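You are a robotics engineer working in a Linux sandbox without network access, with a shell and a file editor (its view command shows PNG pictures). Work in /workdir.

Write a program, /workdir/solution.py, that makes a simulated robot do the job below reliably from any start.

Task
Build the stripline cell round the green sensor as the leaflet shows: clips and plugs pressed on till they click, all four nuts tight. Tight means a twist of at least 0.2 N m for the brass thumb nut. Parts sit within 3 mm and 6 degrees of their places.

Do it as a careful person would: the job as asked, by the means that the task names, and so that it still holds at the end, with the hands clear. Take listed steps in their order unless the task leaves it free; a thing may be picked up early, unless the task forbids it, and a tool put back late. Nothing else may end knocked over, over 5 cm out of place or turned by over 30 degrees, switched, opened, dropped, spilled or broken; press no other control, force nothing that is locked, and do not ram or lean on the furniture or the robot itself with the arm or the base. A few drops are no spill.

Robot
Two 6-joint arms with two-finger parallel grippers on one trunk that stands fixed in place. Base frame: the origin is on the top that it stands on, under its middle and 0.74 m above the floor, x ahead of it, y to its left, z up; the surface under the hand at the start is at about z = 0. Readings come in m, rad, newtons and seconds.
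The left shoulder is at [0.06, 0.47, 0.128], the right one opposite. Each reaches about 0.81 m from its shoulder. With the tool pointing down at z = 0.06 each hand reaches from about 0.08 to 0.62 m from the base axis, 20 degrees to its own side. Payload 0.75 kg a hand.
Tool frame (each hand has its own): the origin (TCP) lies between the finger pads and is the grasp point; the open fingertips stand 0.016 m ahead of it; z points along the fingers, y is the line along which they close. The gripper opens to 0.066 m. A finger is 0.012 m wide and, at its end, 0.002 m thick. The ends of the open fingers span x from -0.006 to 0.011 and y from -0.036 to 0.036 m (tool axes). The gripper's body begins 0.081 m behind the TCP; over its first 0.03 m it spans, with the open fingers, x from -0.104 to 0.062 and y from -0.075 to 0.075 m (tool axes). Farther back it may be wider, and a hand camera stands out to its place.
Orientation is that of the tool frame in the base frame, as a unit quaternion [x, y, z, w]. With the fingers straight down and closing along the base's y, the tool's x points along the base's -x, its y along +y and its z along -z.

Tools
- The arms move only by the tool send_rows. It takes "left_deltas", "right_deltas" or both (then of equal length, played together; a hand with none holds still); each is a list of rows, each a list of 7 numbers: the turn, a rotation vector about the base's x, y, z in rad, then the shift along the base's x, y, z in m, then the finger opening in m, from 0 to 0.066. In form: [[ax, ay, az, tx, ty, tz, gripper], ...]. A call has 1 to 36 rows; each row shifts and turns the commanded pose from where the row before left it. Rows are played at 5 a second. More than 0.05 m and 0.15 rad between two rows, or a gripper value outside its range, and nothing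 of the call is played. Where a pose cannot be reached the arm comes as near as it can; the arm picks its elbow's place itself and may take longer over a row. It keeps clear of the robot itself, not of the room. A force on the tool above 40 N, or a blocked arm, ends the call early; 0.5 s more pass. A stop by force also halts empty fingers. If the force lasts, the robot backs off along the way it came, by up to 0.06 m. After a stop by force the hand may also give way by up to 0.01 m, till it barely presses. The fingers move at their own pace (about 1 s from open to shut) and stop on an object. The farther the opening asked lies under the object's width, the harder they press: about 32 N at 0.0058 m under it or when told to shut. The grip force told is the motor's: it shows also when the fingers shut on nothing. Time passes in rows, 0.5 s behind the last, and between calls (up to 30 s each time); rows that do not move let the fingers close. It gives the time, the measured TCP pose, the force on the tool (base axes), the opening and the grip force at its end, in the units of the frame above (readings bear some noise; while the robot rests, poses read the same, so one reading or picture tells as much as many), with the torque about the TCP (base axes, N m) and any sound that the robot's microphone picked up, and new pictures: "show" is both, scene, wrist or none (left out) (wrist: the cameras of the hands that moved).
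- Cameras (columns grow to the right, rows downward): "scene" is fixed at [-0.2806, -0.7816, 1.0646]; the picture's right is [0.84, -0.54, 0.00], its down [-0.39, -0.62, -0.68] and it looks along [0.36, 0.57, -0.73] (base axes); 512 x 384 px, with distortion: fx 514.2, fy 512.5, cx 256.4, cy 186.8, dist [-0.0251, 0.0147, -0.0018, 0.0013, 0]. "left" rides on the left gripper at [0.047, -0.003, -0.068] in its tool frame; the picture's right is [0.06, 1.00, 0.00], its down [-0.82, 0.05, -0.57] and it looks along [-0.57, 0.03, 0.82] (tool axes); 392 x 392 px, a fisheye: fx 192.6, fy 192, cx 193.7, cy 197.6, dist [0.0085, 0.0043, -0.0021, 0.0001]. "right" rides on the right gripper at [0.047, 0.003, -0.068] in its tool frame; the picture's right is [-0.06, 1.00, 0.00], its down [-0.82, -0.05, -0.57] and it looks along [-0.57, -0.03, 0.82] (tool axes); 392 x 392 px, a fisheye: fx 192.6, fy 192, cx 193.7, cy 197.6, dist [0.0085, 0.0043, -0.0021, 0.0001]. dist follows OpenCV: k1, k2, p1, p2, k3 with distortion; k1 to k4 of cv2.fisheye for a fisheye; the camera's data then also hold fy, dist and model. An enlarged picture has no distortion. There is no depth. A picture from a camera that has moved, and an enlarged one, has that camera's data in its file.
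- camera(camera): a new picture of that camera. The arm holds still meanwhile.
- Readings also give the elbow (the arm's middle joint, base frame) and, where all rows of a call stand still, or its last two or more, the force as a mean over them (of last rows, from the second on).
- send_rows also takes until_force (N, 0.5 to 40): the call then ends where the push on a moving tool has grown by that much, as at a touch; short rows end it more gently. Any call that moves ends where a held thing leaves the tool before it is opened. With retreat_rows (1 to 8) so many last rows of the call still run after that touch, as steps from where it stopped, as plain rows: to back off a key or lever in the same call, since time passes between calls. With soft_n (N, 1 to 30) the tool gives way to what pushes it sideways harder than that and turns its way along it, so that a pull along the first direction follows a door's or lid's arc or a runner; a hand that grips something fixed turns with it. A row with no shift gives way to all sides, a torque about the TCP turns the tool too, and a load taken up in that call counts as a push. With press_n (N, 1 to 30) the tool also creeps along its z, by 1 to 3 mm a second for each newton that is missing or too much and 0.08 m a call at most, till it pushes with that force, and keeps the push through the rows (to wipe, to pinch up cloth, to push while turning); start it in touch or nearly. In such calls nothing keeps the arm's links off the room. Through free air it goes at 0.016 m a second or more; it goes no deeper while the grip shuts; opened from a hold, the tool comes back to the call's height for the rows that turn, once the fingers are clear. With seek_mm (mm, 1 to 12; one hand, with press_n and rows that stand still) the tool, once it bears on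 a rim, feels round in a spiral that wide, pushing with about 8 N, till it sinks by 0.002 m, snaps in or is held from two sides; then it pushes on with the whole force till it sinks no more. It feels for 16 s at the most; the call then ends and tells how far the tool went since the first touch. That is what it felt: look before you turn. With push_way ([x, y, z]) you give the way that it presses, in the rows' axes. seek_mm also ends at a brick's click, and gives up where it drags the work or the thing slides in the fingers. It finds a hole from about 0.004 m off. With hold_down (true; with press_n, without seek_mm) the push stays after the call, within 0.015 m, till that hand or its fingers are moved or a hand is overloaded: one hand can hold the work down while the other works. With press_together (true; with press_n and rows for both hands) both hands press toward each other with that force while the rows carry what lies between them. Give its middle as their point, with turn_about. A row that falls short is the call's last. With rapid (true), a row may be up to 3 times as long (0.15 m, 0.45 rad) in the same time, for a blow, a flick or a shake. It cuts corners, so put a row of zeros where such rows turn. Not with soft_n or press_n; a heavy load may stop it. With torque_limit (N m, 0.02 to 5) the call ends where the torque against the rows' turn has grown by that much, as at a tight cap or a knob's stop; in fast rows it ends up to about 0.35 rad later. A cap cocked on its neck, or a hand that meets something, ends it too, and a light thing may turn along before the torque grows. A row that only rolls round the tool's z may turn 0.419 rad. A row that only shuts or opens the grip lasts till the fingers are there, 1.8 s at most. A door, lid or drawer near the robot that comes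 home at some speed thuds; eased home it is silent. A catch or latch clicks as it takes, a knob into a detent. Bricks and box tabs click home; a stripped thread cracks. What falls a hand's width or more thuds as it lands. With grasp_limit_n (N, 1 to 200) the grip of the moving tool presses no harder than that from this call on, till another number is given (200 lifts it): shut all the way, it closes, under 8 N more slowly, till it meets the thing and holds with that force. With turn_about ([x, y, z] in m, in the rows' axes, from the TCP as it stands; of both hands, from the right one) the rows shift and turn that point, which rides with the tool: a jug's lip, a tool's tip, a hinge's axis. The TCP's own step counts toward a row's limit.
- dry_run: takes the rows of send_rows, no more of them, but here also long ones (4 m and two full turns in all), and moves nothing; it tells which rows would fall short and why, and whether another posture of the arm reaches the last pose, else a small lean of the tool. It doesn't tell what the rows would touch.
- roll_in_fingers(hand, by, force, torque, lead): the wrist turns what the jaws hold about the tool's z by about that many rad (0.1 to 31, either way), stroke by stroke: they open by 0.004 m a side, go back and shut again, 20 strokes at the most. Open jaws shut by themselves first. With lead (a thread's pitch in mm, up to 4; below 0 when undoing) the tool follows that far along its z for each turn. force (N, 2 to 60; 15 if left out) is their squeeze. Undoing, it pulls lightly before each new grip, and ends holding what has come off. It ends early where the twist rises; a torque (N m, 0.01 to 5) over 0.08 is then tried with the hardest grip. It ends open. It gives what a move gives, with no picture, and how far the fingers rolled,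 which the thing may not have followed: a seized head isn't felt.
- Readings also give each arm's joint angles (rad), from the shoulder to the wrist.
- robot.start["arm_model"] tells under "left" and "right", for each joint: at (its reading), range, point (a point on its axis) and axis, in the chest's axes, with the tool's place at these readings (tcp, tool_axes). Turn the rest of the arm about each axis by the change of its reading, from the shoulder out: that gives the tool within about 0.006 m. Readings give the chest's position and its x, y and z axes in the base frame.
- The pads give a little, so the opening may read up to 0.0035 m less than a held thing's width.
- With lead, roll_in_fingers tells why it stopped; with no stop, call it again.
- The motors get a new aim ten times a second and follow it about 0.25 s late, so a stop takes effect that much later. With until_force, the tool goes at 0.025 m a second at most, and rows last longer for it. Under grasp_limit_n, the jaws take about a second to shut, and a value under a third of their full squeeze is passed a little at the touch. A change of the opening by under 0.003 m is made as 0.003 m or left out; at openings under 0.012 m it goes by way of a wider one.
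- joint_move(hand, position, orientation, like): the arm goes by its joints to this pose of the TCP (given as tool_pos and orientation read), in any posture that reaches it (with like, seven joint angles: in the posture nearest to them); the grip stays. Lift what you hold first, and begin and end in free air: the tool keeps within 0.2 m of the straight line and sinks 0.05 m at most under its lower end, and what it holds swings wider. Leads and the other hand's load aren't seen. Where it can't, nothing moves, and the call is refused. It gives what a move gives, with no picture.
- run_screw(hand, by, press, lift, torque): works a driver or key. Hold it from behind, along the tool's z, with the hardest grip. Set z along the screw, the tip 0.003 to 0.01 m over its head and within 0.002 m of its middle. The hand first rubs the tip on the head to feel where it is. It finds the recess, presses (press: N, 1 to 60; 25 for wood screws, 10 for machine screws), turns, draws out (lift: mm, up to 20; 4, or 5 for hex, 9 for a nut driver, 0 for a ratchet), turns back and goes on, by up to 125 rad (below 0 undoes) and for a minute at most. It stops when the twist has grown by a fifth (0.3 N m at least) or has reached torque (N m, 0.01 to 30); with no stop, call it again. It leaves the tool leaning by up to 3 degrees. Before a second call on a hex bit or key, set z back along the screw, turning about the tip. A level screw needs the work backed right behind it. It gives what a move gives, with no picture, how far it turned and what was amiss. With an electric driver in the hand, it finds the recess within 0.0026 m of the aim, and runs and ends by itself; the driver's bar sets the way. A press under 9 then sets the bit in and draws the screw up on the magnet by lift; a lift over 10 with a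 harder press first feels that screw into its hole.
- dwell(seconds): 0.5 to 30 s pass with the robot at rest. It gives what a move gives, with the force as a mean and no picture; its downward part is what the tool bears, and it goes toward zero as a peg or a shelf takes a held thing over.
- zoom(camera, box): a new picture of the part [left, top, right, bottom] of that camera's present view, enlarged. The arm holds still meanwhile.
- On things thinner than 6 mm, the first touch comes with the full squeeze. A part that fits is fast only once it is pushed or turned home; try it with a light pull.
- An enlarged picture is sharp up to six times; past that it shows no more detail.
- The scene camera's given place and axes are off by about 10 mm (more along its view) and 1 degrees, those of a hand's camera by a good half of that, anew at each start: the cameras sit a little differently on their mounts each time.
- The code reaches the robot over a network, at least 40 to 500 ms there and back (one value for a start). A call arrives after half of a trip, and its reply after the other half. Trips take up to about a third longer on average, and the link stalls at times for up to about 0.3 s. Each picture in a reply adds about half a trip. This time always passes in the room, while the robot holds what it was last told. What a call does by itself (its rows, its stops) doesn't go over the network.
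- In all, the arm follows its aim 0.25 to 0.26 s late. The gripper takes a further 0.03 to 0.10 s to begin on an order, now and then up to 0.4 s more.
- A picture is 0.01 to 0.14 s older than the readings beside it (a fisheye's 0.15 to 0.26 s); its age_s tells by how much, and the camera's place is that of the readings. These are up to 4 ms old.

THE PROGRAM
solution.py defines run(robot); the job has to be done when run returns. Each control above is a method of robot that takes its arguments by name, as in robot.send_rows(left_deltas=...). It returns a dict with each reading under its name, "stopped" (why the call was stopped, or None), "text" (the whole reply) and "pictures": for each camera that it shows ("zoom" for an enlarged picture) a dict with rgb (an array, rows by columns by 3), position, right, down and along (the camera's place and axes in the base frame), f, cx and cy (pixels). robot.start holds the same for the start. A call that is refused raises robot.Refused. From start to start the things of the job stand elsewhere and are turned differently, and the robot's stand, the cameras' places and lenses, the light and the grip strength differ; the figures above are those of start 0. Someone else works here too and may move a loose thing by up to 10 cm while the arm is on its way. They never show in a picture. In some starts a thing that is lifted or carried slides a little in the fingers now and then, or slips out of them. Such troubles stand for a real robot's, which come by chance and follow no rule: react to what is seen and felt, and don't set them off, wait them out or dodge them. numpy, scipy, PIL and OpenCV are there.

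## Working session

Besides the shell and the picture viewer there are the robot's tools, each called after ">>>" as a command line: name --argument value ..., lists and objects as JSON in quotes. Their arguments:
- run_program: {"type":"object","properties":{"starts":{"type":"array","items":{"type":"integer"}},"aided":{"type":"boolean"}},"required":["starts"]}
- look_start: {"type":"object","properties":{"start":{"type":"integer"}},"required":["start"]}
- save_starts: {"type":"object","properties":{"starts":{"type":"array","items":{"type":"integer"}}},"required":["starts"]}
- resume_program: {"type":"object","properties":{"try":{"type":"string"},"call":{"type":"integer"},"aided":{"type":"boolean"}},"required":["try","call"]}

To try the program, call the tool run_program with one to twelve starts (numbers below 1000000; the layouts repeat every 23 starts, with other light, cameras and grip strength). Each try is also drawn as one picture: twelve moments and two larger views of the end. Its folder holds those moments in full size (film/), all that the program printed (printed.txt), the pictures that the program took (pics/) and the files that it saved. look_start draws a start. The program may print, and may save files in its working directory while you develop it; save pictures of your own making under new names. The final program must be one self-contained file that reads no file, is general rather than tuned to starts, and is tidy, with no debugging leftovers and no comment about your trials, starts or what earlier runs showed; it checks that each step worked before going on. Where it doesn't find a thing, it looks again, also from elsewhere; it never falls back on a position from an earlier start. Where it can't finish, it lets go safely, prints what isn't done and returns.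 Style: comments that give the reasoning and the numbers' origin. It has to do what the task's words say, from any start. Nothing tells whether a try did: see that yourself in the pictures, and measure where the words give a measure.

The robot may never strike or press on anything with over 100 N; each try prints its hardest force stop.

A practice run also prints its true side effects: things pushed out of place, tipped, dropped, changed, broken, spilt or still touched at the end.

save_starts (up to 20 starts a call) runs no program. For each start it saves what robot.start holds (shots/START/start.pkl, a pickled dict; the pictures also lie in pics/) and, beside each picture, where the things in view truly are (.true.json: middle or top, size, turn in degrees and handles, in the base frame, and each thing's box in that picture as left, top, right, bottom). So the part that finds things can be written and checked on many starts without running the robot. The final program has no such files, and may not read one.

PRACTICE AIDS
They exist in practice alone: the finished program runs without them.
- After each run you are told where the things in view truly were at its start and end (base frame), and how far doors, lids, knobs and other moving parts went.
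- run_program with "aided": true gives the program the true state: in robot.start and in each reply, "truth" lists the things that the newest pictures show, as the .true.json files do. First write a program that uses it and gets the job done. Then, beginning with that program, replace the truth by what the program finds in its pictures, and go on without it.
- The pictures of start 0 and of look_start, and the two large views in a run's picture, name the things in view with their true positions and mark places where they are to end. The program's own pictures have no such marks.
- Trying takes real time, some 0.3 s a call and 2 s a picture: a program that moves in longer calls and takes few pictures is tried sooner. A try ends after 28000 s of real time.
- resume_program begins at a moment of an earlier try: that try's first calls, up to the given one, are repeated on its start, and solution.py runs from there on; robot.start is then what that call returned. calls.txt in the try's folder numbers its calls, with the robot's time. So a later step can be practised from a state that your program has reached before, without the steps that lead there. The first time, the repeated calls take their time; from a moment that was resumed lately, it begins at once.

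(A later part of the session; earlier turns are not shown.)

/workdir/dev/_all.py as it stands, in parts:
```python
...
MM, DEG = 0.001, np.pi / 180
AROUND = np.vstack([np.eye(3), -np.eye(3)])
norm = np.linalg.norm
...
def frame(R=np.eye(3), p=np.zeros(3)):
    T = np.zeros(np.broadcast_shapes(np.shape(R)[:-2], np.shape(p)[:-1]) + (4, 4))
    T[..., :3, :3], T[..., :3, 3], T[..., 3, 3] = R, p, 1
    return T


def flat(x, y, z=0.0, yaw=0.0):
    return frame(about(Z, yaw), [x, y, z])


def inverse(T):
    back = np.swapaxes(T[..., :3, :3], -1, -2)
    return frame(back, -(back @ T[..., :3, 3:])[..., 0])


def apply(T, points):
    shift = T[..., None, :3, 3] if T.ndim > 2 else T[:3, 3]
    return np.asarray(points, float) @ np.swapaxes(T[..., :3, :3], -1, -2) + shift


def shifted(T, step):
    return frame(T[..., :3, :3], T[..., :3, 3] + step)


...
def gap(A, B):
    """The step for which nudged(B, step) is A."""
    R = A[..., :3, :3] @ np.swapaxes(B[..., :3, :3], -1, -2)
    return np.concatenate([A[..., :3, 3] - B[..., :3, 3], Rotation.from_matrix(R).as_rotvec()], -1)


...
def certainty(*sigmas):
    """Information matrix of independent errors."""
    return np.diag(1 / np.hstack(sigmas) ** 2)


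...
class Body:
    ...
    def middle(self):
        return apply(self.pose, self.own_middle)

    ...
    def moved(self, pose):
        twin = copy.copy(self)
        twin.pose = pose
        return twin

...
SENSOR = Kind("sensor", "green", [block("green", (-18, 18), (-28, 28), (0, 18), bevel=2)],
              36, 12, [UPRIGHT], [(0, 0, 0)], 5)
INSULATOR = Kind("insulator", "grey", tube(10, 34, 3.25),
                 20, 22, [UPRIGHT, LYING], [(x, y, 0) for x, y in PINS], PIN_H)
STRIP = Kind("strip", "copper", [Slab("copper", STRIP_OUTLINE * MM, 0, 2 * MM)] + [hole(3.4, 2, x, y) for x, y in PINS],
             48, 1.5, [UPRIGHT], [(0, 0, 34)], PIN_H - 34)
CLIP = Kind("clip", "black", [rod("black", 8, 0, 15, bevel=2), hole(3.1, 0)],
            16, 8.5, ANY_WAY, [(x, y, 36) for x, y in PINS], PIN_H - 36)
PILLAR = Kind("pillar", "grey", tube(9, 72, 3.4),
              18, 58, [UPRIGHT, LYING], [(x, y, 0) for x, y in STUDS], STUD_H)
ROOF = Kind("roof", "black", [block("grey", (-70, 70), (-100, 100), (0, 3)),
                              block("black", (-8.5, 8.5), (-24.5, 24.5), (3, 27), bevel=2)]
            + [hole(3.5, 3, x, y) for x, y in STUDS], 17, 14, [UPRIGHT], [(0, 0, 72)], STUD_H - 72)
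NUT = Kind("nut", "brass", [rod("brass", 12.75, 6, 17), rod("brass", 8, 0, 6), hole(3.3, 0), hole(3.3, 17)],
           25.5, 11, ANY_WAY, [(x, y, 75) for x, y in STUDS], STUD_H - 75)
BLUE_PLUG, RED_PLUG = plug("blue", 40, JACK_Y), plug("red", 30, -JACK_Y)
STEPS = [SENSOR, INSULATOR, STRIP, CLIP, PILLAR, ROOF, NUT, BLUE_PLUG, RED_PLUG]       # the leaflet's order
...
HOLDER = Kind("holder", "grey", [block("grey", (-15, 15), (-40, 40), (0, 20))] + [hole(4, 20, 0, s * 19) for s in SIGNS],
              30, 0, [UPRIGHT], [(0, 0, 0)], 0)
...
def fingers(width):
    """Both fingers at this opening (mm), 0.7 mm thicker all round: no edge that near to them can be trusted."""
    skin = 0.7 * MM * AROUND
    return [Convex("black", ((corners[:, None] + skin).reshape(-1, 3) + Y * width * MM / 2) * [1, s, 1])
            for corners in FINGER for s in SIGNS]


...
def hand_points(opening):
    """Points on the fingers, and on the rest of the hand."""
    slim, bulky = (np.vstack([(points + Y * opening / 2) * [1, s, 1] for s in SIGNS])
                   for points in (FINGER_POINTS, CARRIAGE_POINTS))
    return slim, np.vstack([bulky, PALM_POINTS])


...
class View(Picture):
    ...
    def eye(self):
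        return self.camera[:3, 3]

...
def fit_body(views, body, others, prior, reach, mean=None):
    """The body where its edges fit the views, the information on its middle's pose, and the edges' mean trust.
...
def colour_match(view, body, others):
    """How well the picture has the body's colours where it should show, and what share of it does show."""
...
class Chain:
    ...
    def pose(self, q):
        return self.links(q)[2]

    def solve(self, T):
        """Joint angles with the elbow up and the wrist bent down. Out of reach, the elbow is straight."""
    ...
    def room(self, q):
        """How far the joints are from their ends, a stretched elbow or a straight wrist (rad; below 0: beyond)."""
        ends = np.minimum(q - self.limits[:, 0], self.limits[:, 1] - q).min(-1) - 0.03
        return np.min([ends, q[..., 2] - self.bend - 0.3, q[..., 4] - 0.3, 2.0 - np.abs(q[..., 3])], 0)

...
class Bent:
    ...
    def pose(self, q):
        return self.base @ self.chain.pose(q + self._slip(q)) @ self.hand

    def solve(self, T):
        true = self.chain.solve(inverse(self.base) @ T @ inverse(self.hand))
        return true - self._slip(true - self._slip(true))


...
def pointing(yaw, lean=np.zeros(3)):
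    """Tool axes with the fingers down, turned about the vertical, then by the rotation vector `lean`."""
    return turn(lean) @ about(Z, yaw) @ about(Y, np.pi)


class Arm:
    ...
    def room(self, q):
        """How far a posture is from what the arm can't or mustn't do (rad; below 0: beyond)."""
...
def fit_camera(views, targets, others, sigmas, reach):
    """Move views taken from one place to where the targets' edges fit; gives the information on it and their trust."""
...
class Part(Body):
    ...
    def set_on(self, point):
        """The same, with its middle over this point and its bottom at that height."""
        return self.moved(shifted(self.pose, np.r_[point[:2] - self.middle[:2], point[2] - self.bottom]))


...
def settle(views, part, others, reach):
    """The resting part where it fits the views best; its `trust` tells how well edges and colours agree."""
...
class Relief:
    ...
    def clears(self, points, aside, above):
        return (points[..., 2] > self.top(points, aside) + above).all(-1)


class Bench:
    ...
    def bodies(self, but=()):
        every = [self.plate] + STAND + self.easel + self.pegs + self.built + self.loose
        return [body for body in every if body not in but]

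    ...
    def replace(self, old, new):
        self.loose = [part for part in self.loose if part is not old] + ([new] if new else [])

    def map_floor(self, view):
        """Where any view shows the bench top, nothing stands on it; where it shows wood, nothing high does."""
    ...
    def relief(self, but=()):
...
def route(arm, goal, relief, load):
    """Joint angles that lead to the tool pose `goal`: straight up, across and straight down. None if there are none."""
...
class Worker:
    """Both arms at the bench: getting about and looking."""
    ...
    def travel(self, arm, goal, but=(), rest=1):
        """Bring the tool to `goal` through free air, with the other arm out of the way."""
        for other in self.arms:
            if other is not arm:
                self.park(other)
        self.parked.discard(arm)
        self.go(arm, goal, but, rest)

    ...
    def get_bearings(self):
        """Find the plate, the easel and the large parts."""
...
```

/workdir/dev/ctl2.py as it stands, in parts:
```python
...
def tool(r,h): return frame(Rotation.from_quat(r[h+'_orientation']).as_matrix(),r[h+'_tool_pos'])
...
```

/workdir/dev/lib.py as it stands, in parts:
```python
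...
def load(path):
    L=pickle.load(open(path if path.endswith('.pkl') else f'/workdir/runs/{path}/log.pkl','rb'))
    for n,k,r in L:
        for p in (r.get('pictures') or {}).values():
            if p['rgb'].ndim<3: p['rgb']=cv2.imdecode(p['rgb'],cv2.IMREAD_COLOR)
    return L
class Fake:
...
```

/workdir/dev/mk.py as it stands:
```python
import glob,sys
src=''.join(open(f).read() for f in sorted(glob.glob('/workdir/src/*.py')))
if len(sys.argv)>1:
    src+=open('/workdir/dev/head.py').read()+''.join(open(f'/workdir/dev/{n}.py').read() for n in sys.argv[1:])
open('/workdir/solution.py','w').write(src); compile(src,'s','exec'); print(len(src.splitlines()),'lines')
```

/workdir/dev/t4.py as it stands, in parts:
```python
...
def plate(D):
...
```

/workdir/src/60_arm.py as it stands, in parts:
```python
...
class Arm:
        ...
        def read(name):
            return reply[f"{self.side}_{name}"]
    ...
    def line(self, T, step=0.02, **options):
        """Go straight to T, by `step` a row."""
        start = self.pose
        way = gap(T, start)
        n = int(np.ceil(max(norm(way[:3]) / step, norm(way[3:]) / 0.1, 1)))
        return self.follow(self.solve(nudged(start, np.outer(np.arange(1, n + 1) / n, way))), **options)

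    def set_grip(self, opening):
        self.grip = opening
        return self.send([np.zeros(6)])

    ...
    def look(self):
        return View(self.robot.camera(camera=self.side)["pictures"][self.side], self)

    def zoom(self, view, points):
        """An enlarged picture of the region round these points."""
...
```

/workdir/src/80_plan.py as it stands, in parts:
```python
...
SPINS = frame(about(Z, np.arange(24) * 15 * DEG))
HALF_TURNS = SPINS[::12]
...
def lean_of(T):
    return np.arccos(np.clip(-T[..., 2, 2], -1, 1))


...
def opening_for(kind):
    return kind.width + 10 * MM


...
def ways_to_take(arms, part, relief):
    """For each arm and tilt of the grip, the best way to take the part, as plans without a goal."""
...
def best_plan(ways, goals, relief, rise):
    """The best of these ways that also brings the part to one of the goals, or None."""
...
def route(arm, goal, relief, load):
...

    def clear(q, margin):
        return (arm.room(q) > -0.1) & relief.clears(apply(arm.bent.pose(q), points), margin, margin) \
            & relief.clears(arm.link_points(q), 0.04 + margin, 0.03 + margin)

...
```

```bash
cd /workdir/dev && cat > t13.py <<'E'
from lib import *
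for s in range(20):
    st=pickle.load(open(f'../shots/{s}/start.pkl','rb')); W=Worker(Fake(st)); o=[]
    for a in W.arms:
        goal=frame(pointing(0), [0.38, a.sign * 0.44, 0.24]); R=W.bench.relief()
        p=route(a,goal,R,np.zeros((0,3))); o.append((a.pose[:3,3].round(2).tolist(),None if p is None else len(p)))
        if p is None:
            pts=np.vstack(hand_points(0.066)); q=a.solve(shifted(a.pose,np.outer(np.arange(12)*0.02,Z))); print(a.room(q),a.q,q[0], [R.clears(apply(a.bent.pose(x),pts),0.008,0.008) for x in q])
    print(s,o)
E
python t13.py 2>&1 | tail -30; tail -5 ../runs/012_start5/printed.txt; cat ../runs/012_start5/calls.txt | head
```

```text
0 [([0.29, -0.0, 0.21], 15), ([0.31, -0.35, 0.32], 5)]
1 [([0.29, -0.0, 0.21], 15), ([0.32, -0.27, 0.29], 6)]
2 [([0.4, 0.47, 0.24], 1), ([0.32, -0.27, 0.25], 6)]
[-0.1521 -0.3    -0.3    -0.3    -0.3    -0.3    -0.3    -0.3    -0.3    -0.3    -0.3    -0.3   ] [1.1266 0.8154 0.3437 0.0015 1.9993 1.1191] [1.1266 0.8154 0.3437 0.0015 1.9993 1.1191] [np.True_, np.True_, np.True_, np.True_, np.True_, np.True_, np.True_, np.True_, np.True_, np.True_, np.True_, np.True_]
3 [([0.29, -0.01, 0.21], None), ([0.35, -0.32, 0.25], 4)]
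4 [([0.35, 0.03, 0.21], 14), ([0.31, -0.28, 0.33], 6)]
[-0.2028 -0.3    -0.3    -0.3    -0.3    -0.3    -0.3    -0.3    -0.3    -0.3    -0.3    -0.3   ] [1.1288 0.8447 0.2931 0.0018 2.0284 1.1192] [1.1288 0.8447 0.2931 0.0018 2.0284 1.1192] [np.True_, np.True_, np.True_, np.True_, np.True_, np.True_, np.True_, np.True_, np.True_, np.True_, np.True_, np.True_]
5 [([0.29, -0.01, 0.21], None), ([0.37, -0.35, 0.27], 3)]
6 [([0.34, 0.08, 0.21], 12), ([0.3, -0.18, 0.25], 9)]
7 [([0.35, 0.05, 0.21], 13), ([0.3, -0.19, 0.27], 9)]
8 [([0.35, 0.04, 0.21], 13), ([0.29, -0.2, 0.29], 8)]
9 [([0.35, 0.07, 0.21], 12), ([0.35, -0.24, 0.24], 7)]
10 [([0.35, 0.06, 0.21], 12), ([0.32, -0.27, 0.27], 6)]
11 [([0.35, 0.03, 0.21], 14), ([0.41, -0.35, 0.21], 3)]
12 [([0.34, 0.09, 0.21], 12), ([0.36, -0.22, 0.23], 8)]
13 [([0.35, 0.04, 0.21], 13), ([0.31, -0.28, 0.32], 6)]
14 [([0.29, 0.01, 0.21], 15), ([0.32, -0.27, 0.32], 6)]
15 [([0.29, -0.0, 0.21], 15), ([0.26, -0.41, 0.28], 4)]
16 [([0.35, 0.06, 0.21], 13), ([0.27, -0.23, 0.31], 8)]
17 [([0.34, 0.08, 0.21], 12), ([0.33, -0.26, 0.28], 6)]
[-0.156 -0.3   -0.3   -0.3   -0.3   -0.3   -0.3   -0.3   -0.3   -0.3   -0.3   -0.3  ] [1.1273 0.8206 0.3399 0.0017 2.0043 1.1193] [1.1273 0.8206 0.3399 0.0017 2.0043 1.1193] [np.True_, np.True_, np.True_, np.True_, np.True_, np.True_, np.True_, np.True_, np.True_, np.True_, np.True_, np.True_]
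18 [([0.29, -0.01, 0.21], None), ([0.32, -0.27, 0.3], 6)]
19 [([0.35, 0.04, 0.21], 13), ([0.41, -0.28, 0.21], 6)]
  File "solution.py", line 1526, in run
    pickle.dump(dict(errors={a.side:a.bent.errors for a in W.arms},mount={a.side:a.mount for a in W.arms},plate=W.plate.pose,easel=W.bench.easel[0].pose,calls=calls,loose=[(p.kind.name,p.pose,p.trust) for p in W.bench.loose]),open('state.pkl','wb')); save_log()
                                                                                                                                   ~~~~~~~~~~~~~^^^
IndexError: list index out of rangecat: ../runs/012_start5/calls.txt: No such file or directory
```

```bash
cd /workdir && python - <<'E'
import re
p='src/80_plan.py'; s=open(p).read()
s=s.replace("""    def clear(q, margin):
        return (arm.room(q) > -0.1) &""","""    tightest = min(-0.1, arm.room(arm.q) - 0.02)

    def clear(q, margin):
        return (arm.room(q) > tightest) &""")
open(p,'w').write(s)
p='src/60_arm.py'; s=open(p).read()
s=s.replace("""    def set_grip(self, opening):""","""    def reach(self, T, within=0.4 * MM, step=0.02):
        \"\"\"Go to T, and correct until the readings say that the tool is there.\"\"\"
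        for _ in range(5):
            reply = self.line(T, step)
            miss = gap(T, self.pose)
            if reply["stopped"] or norm(miss[:3]) + 0.05 * norm(miss[3:]) < within:
                break
        return reply

    def set_grip(self, opening):""")
open(p,'w').write(s)
E
cat > src/87_skills.py <<'E'


class Fitter(Worker):
    """Taking parts up and putting them on."""

    def seats(self, kind):
        """The poses in which a part of this kind could be built in next, each with the number of its seat."""
        spins = SPINS if kind.round else HALF_TURNS
        return [(i, self.plate.pose @ seat @ spins) for i, seat in enumerate(kind.seats)
                if not any(part.kind is kind and part.seat == i for part in self.bench.built)]

    def plan(self, parts):
        best = None
        for part in parts:
            relief = self.bench.relief([part])
            ways = ways_to_take(self.arms, part, relief)
            for seat, goals in self.seats(part.kind):
                plan = best_plan(ways, goals, relief, part.kind.entry + 0.03)
                if plan and (not best or plan.cost < best.cost):
                    best, plan.seat = plan, seat
        return best

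    def examine(self, arm, part):
        """The loose part as it lies now, from above it."""
        view = arm.look()
        others = self.bench.bodies([part])
        part = settle([view], part, others, 5 * MM)
        if not part.kind.large:
            part = settle([arm.zoom(view, part.middle + 1.3 * part.radius * AROUND)], part, others, 2 * MM)
        return part

    def take(self, plan):
        arm, kind = plan.arm, plan.part.kind
        arm.grip = opening_for(kind)
        self.travel(arm, shifted(plan.pick, Z * 0.045))
        part = self.examine(arm, plan.part)
        self.bench.replace(plan.part, part)
        plan.part = part
        arm.reach(shifted(plan.pick, Z * 0.02), 1 * MM)
        arm.reach(plan.pick, 1 * MM, 0.01)
        arm.set_grip(0)
        arm.held = part.moved(inverse(arm.pose) @ part.pose @ plan.spin)
        self.bench.replace(part, None)
        arm.line(shifted(arm.pose, Z * 0.045), 0.012)

    def check_hold(self, arm, view):
        """Measure how the part sits in the fingers."""
        held = arm.held.moved(view.tool @ arm.held.pose)
        views = [view] if held.kind.large else [arm.zoom(view, held.corners)]
        axes = np.kron(np.eye(2), view.tool[:3, :3])
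        prior = axes @ certainty(3 * MM, 0.7 * MM, 3 * MM, 1 * DEG, 6 * DEG, 1 * DEG) @ axes.T
        held, _, trust = fit_body(views, held, [], prior, 3 * MM)
        arm.held = held.moved(inverse(view.tool) @ held.pose)
        arm.held.trust = trust * colour_match(views[0], held, [])[0]

    def take_aim(self, arm, view, spot):
        """Trim the arm's model so that it agrees with the plate as seen from here."""
        views = [view, arm.zoom(view, spot + 0.025 * AROUND)]
        held = [arm.held.moved(view.tool @ arm.held.pose)] if arm.held else []
        _, trust = fit_camera(views, [self.plate], held + self.bench.built, (3 * MM, 0.01), 12)
        arm.trim = view.tool @ inverse(arm.bent.pose(view.q))
        return trust

    def put(self, plan):
        arm, kind = plan.arm, plan.part.kind

        def above(height):
            return shifted(plan.goal, Z * height) @ inverse(arm.held.pose)
        self.travel(arm, above(kind.entry + 0.03))
        view = arm.look()
        self.check_hold(arm, view)
        self.take_aim(arm, view, plan.goal[:3, 3] + Z * kind.entry)
        arm.reach(above(kind.entry + 0.012), 1 * MM)
        arm.reach(above(kind.entry + 0.003), step=0.005)
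        return above
E
cat > dev/head.py <<'E'

# ---- dev harness
import pickle, time, sys, traceback, os, json, glob
np.set_printoptions(precision=2,suppress=True,linewidth=170)
LOG=[]; BASE=[0]; T0=time.time()
KIND={k.name:k for k in STEPS+[HOLDER]}
NAMES={'green sensor':SENSOR,'white insulator':INSULATOR,'copper strip':STRIP,'contact clip':CLIP,'pillar':PILLAR,'cell roof':ROOF,'brass thumb nut':NUT,'blue attenuator':BLUE_PLUG,'red load':RED_PLUG}
def _pack(r):
    r=dict(r)
    if r.get('pictures'):
        r['pictures']={c:{**p,'rgb':cv2.imencode('.png',p['rgb'],[cv2.IMWRITE_PNG_COMPRESSION,1])[1]} for c,p in r['pictures'].items()}
    return r
class Rec:
    def __init__(s,robot):
        s.r=robot; s.start=robot.start; s.Refused=robot.Refused; LOG.append(('start',{},_pack(robot.start))); s.last=robot.start
    def __getattr__(s,n):
        def f(**k):
            t=time.time()
            try: r=getattr(s.r,n)(**k)
            except s.Refused as e:
                LOG.append((n,k,{'refused':str(e)})); raise
            r['wall']=time.time()-t; LOG.append((n,k,_pack(r)))
            if 't' in r: s.last=r
            return r
        return f
def save_log(): pickle.dump(LOG,open('log.pkl','wb'))
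def ncall(): return BASE[0]+len(LOG)-1
def say(*a):
    print(f'[{ncall()}]',*[np.round(x,2) if isinstance(x,(float,np.floating,np.ndarray)) else x for x in a])
def mmdeg(g): return np.r_[g[:3]/MM,g[3:]/DEG]
class _P(pickle.Pickler):
    def persistent_id(s,o):
        if isinstance(o,Rec): return ('robot',)
        if isinstance(o,Kind): return ('kind',o.name)
        if isinstance(o,type) and o.__name__ in globals() and globals()[o.__name__] is o and o.__module__==Rec.__module__: return ('class',o.__name__)
    def reducer_override(s,o):
        if type(o).__module__==Rec.__module__ and not isinstance(o,type) and hasattr(o,'__dict__') and not callable(o): return (object.__new__,(type(o),),o.__dict__)
        return NotImplemented
def checkpoint(W,name):
    c=W.bench.cached; W.bench.cached=None
    with open(f'cp_{name}.pkl','wb') as f: _P(f).dump((ncall(),W))
    W.bench.cached=c; say('checkpoint',name,'t',W.robot.last.get('t'),'wall',round(time.time()-T0))
def restore(R,path):
    class U(pickle.Unpickler):
        def persistent_load(s,p): return R if p[0]=='robot' else KIND[p[1]] if p[0]=='kind' else globals()[p[1]]
    BASE[0],W=U(open(path,'rb')).load(); return W
def truth_parts(s):
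    T={}
    for f in glob.glob(f'/workdir/shots/{s}/pics/*.true.json'):
        for t in json.load(open(f))['things']: T[(t['name'],tuple(t['centre']))]=t
    return list(T.values())
def spy(cls,name,after):
    old=getattr(cls,name)
    def new(s,*a,**k):
        r=old(s,*a,**k); after(r,s,*a,**k); return r
    setattr(cls,name,new)
E
cat > dev/m1.py <<'E'
spy(Arm,'line',lambda r,a,T,*x,**k:say('  line',a.side[0],mmdeg(gap(a.pose,T)),'F',a.force,'w',a.width*1000,r['stopped'] or '',r.get('sound') or ''))
def run(robot):
    R=Rec(robot); W=Fitter(R)
    try:
        V=W.get_bearings()
        for t in truth_parts(1):
            k=NAMES[t['name']]
            if not k.large: W.bench.loose.append(Part(k,flat(0,0,0,(t['yaw']+90)*DEG)).set_on(np.r_[t['centre'][:2],t['foot_top_z'][0]]))
        for v in V: W.bench.map_floor(v)
        checkpoint(W,'a'); say([(p.kind.name,p.middle.round(3)) for p in W.bench.loose if p.kind.large],list(R.last))
        for kind in (SENSOR,INSULATOR):
            plan=W.plan([p for p in W.bench.loose if p.kind is kind]); a=plan.arm; old=plan.part
            say(kind.name,a.side,plan.cost,lean_of(plan.pick)/DEG,lean_of(plan.goal@plan.grip)/DEG)
            W.take(plan); say('seen',mmdeg(gap(plan.part.pose,old.pose)),plan.part.trust); h=a.held.pose
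            above=W.put(plan); say('held',mmdeg(gap(a.held.pose,h)),a.held.trust,'trim',mmdeg(gap(a.pose,a.bent.pose(a.q))))
            checkpoint(W,kind.name); a.look()
            for z in (kind.entry-0.003,kind.entry-0.008,0.003,0,-0.003):
                a.line(above(max(z,-0.003)),0.005,touching=True)
            a.look(); a.set_grip(opening_for(kind)); p=a.held.moved(plan.goal); p.seat=plan.seat; W.bench.built.append(p); a.held=None
            a.line(shifted(a.pose,Z*0.05)); a.look()
        checkpoint(W,'b')
    finally: save_log()
E
python dev/mk.py m1
```

```text
1656 lines
```

>>> run_program --starts '[1]'

```text
start 1: the program ran to its end; ended at 141 s after 95 calls; force stops 0; side effects: none; picture: runs/013_start1/film.png
truly, at the start (base frame, m): pillar middle [0.386, 0.239, 0.044], turned 175.0 degrees; pillar middle [0.382, 0.187, 0.044], turned 175.0 degrees; pillar middle [0.334, 0.243, 0.044], turned 175.0 degrees; pillar middle [0.33, 0.191, 0.044], turned 175.0 degrees; white insulator middle [0.521, 0.109, 0.017], turned 115.0 degrees; white insulator middle [0.342, 0.344, 0.017], turned 37.0 degrees; green sensor middle [0.067, -0.294, 0.009], turned -16.0 degrees; copper strip middle [0.457, 0.115, 0.013], turned -90.0 degrees; cell roof middle [0.469, -0.118, 0.026], turned -87.0 degrees; brass thumb nut middle [0.412, -0.262, 0.009], turned -84.0 degrees; brass thumb nut middle [0.347, -0.357, 0.009], turned -26.0 degrees; brass thumb nut middle [0.227, -0.226, 0.017], turned 180.0 degrees; brass thumb nut middle [0.479, -0.298, 0.009], turned -114.0 degrees; contact clip middle [0.255, 0.304, 0.008], turned 100.0 degrees; contact clip middle [0.167, 0.324, 0.008], turned 15.0 degrees; blue attenuator middle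 [0.252, -0.276, 0.033], turned 53.0 degrees
truly, at the end (base frame, m): pillar middle [0.386, 0.239, 0.044], turned 175.0 degrees; pillar middle [0.382, 0.187, 0.044], turned 175.0 degrees; pillar middle [0.334, 0.243, 0.044], turned 175.0 degrees; pillar middle [0.33, 0.191, 0.044], turned 175.0 degrees; white insulator middle [0.521, 0.109, 0.017], turned 115.0 degrees; white insulator middle [0.285, 0.07, 0.029], turned 37.0 degrees; green sensor middle [0.285, -0.019, 0.021], turned 90.0 degrees; copper strip middle [0.457, 0.115, 0.013], turned -90.0 degrees; cell roof middle [0.469, -0.118, 0.026], turned -87.0 degrees; brass thumb nut middle [0.412, -0.262, 0.009], turned -84.0 degrees; brass thumb nut middle [0.347, -0.357, 0.009], turned -26.0 degrees; brass thumb nut middle [0.227, -0.226, 0.017], turned 180.0 degrees; brass thumb nut middle [0.479, -0.298, 0.009], turned -114.0 degrees; contact clip middle [0.255, 0.304, 0.008], turned 100.0 degrees; contact clip middle [0.167, 0.324, 0.008], turned 15.0 degrees; blue attenuator middle [0.252, -0.276, 0.033], turned 53.0 degrees
4.9  
[52]   line r [ 0.27  0.46  1.9   0.3  -0.19  0.  ] F [1.9 1.  5.8] w 34.9  
[53]   line r [ 0.08  0.47  4.79  0.29 -0.17  0.01] F [ 0.5 -1.8  7.4] w 34.9  
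[56]   line r [0.62 2.02 2.35 0.32 0.15 0.08] F [ 0.6  1.9 -4.2] w 45.9  
[57] insulator left 0.25 0.0 0.0
[62]   line l [-3.24  0.54 -0.39  0.13  0.07  0.19] F [ 0.5 -0.3  3.1] w 30.0  
[63]   line l [-3.37  0.01 -3.43  0.19  0.56 -0.04] F [-6.7  1.6  0.2] w 30.0  
[64]   line l [-0.24  0.71  0.08  0.02  0.01 -0.06] F [ 0.3 -0.8 -5.2] w 30.0  
[65]   line l [-0.07 -0.47 -0.76  0.14  0.05 -0.12] F [ 1.1 -1.6  2.6] w 30.0  
[66]   line l [-1.72  0.15 -1.05  0.21  0.31 -0.16] F [ 3.3 -2.8 -3.5] w 30.0  
[67]   line l [ 1.66 -0.45  0.77 -0.54 -0.34  0.11] F [-0.5 -0.4 -3.9] w 30.0  
[68]   line l [ 0.21  1.13  0.04 -0.07  0.15  0.11] F [-5.7  2.7 -0.1] w 30.0  
[69]   line l [ 2.25 -0.7   0.05 -0.12 -0.32 -0.17] F [-0.1  1.3  0.8] w 30.0  
[71]   line l [ 0.05 -2.12  0.68 -0.55  0.02 -0.58] F [-0.2  0.5 -4.7] w 18.1  
[71] seen [-5.82 -2.64  0.9   0.07  0.02  0.01] 0.78
[76]   line l [-0.   -0.96 -0.11  0.   -0.1   0.28] F [ 2.3 -4.1  2.2] w 18.1  
[77]   line l [-0.31 -0.1  -1.23  0.14 -0.02  0.21] F [ 1.5 -4.5  1. ] w 18.1  
[78]   line l [ 0.58  0.05 -1.27 -0.04  0.09  0.21] F [-1.1  1.9 -3.2] w 18.1  
[79]   line l [ 0.32  0.03 -1.06 -0.02  0.16 -0.47] F [-0.3  0.6 -3.1] w 18.1  
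[80]   line l [ 0.96  0.02 -0.79  0.02 -0.01 -0.5 ] F [ 1.2 -1.1 -3.5] w 18.1  
[81]   line l [ 0.11  0.99 -0.35  0.17 -0.15  0.22] F [ 0.9 -0.1  3.3] w 18.1  
[82]   line l [-0.73 -0.1  -0.61  0.12  0.18  0.07] F [-1.8  3.3  0.3] w 18.1  
[83]   line l [ 0.21  0.44 -1.46  0.08  0.05  0.05] F [  4.9 -10.3  -1.5] w 18.1  
[84]   line l [ 0.44  0.91 -0.78  0.27  0.02  0.02] F [-0.4  1.7 -4.1] w 18.1  
[85]   line l [-0.17 -1.02  0.96 -0.07  0.09  0.  ] F [ 0.   1.4 -4.7] w 18.1  
[85] held [-0.14 -0.23  0.32 -0.24 -0.07  0.  ] 0.44 trim [-0.73 -0.69 -0.32 -0.06 -0.17 -0.07]
[85] checkpoint insulator t 131.5 wall 125
[87]   line l [-0.15  0.14  0.81 -0.32 -0.19 -0.04] F [-0.8 -1.9  2.3] w 18.1  
[88]   line l [-0.03  0.14  1.64 -0.31 -0.18 -0.02] F [ 0.6 -1.9  3.7] w 18.1  
[89]   line l [-0.08 -0.12  3.2  -0.61 -0.28  0.17] F [ 1.1 -2.7  3.4] w 18.1  
[90]   line l [ 0.28 -0.04  2.42 -0.26 -0.11  0.07] F [-4.9  6.9 -0.1] w 18.1  
[91]   line l [ 0.09 -0.32  4.08 -0.52 -0.37 -0.03] F [ 1.9 -4.3  9.5] w 18.1  
[94]   line l [ 0.64 -1.55  1.77 -0.29 -0.28 -0.04] F [ 0.7  0.1 -4.3] w 30.1  
[95] checkpoint b t 141.3 wall 138
```

```bash
cd /workdir && head -36 runs/013_start1/printed.txt | cut -c1-420; ls runs/013_start1; tail -3 runs/013_start1/calls.txt | cut -c1-200
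```

```text
[22] checkpoint a t 51.2 wall 52
[22] [('strip', array([0.4 , 0.15, 0.01])), ('roof', array([ 0.47, -0.12,  0.03]))] ['stopped', 'text', 't', 'left_tool_pos', 'left_orientation', 'left_wrist_force', 'left_wrist_torque', 'left_gripper_width', 'left_grip_force', 'left_joint angles', 'left_elbow', 'right_tool_pos', 'right_orientation', 'right_wrist_force', 'right_wrist_torque', 'right_gripper_width', 'right_grip_force', 'right_joint angles', 'right_elb
[22] sensor right 0.32 0.0 0.0
[27]   line r [-1.82 -0.59  1.25  0.14 -0.34  0.05] F [-1.8  1.   3.8] w 46.0  
[28]   line r [ 0.35  1.03  0.12  0.18  0.19 -0.08] F [-0.7 -4.  -0.6] w 46.0  
[29]   line r [ 0.57  0.77  1.23  0.53  0.1  -0.25] F [ 1.5  5.2 -1.3] w 46.0  
[30]   line r [ 0.16 -0.49 -0.3  -0.06 -0.3   0.15] F [ 1.  -0.2  2.1] w 46.0  
[31]   line r [-0.5  -1.16 -0.05 -0.29 -0.15 -0.02] F [-0.3  0.2  2.6] w 46.0  
[32]   line r [-0.57  0.74 -0.26  0.21  0.35  0.09] F [-2.2 -3.7 -1.8] w 46.0  
[33]   line r [ 0.91  2.5   2.31  0.89 -0.11 -0.02] F [ 1.7  0.5 -4.9] w 46.0  
[34]   line r [-1.15 -1.    0.16 -0.09 -0.04 -0.17] F [1.7 0.6 3.1] w 46.0  
[35]   line r [-1.21  0.51 -0.31 -0.13 -0.02  0.41] F [-2.1 -5.2  1.2] w 46.0  
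[37]   line r [ 1.42 -0.78  0.77  0.01 -0.16 -0.52] F [-0.6  0.5 -4.7] w 34.9  
[37] seen [-0.72 -4.04 -0.35 -0.    0.45  0.35] 0.75
[42]   line r [-0.51  0.41 -0.24  0.05  0.22  0.18] F [ 0.9 -0.4  1.3] w 34.9  
[43]   line r [-0.04 -1.21 -3.51 -0.72  0.   -0.28] F [ 0.4 -0.4 10.6] w 34.9  
[44]   line r [ 0.02 -0.96 -4.03 -0.53 -0.   -0.31] F [1.8 5.5 4.1] w 34.9  
[45]   line r [-0.2  -0.3  -4.27 -0.09  0.11  0.  ] F [2.3 3.6 0.3] w 34.9  
[46]   line r [ 0.62 -0.25 -2.18 -0.21  0.1  -0.04] F [-1.2 -2.9 -4. ] w 34.9  
[47]   line r [ 0.07 -0.19 -2.9  -0.14  0.04 -0.15] F [ 5.6 10.2 -0.2] w 34.9  
[47] held [ 0.01  1.4   0.33 -0.19 -0.91 -0.15] 0.64 trim [ 0.31 -1.29  0.34 -0.    0.57  0.38]
[47] checkpoint sensor t 90.3 wall 85
[49]   line r [-0.19 -0.57  0.09  0.02 -0.03 -0.02] F [1.4 1.6 2.6] w 34.9  
[50]   line r [ 0.28  0.48  4.9   0.36 -0.17  0.04] F [1.7 0.9 8.3] w 34.9  
[51]   line r [ 0.18  0.11  1.11  0.01 -0.04 -0.  ] F [-4.9 -9.9 -0.9] w 34.9  
[52]   line r [ 0.27  0.46  1.9   0.3  -0.19  0.  ] F [1.9 1.  5.8] w 34.9  
[53]   line r [ 0.08  0.47  4.79  0.29 -0.17  0.01] F [ 0.5 -1.8  7.4] w 34.9  
[56]   line r [0.62 2.02 2.35 0.32 0.15 0.08] F [ 0.6  1.9 -4.2] w 45.9  
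[57] insulator left 0.25 0.0 0.0
[62]   line l [-3.24  0.54 -0.39  0.13  0.07  0.19] F [ 0.5 -0.3  3.1] w 30.0  
[63]   line l [-3.37  0.01 -3.43  0.19  0.56 -0.04] F [-6.7  1.6  0.2] w 30.0  
[64]   line l [-0.24  0.71  0.08  0.02  0.01 -0.06] F [ 0.3 -0.8 -5.2] w 30.0  
[65]   line l [-0.07 -0.47 -0.76  0.14  0.05 -0.12] F [ 1.1 -1.6  2.6] w 30.0  
[66]   line l [-1.72  0.15 -1.05  0.21  0.31 -0.16] F [ 3.3 -2.8 -3.5] w 30.0  
[67]   line l [ 1.66 -0.45  0.77 -0.54 -0.34  0.11] F [-0.5 -0.4 -3.9] w 30.0  
[68]   line l [ 0.21  1.13  0.04 -0.07  0.15  0.11] F [-5.7  2.7 -0.1] w 30.0  
calls.txt
cp_a.pkl
cp_b.pkl
cp_insulator.pkl
cp_sensor.pkl
film
film.png
log.pkl
pics
printed.txt
solution.py
93 139.9 s send_rows
94 141.3 s send_rows
95 141.3 s camera
```

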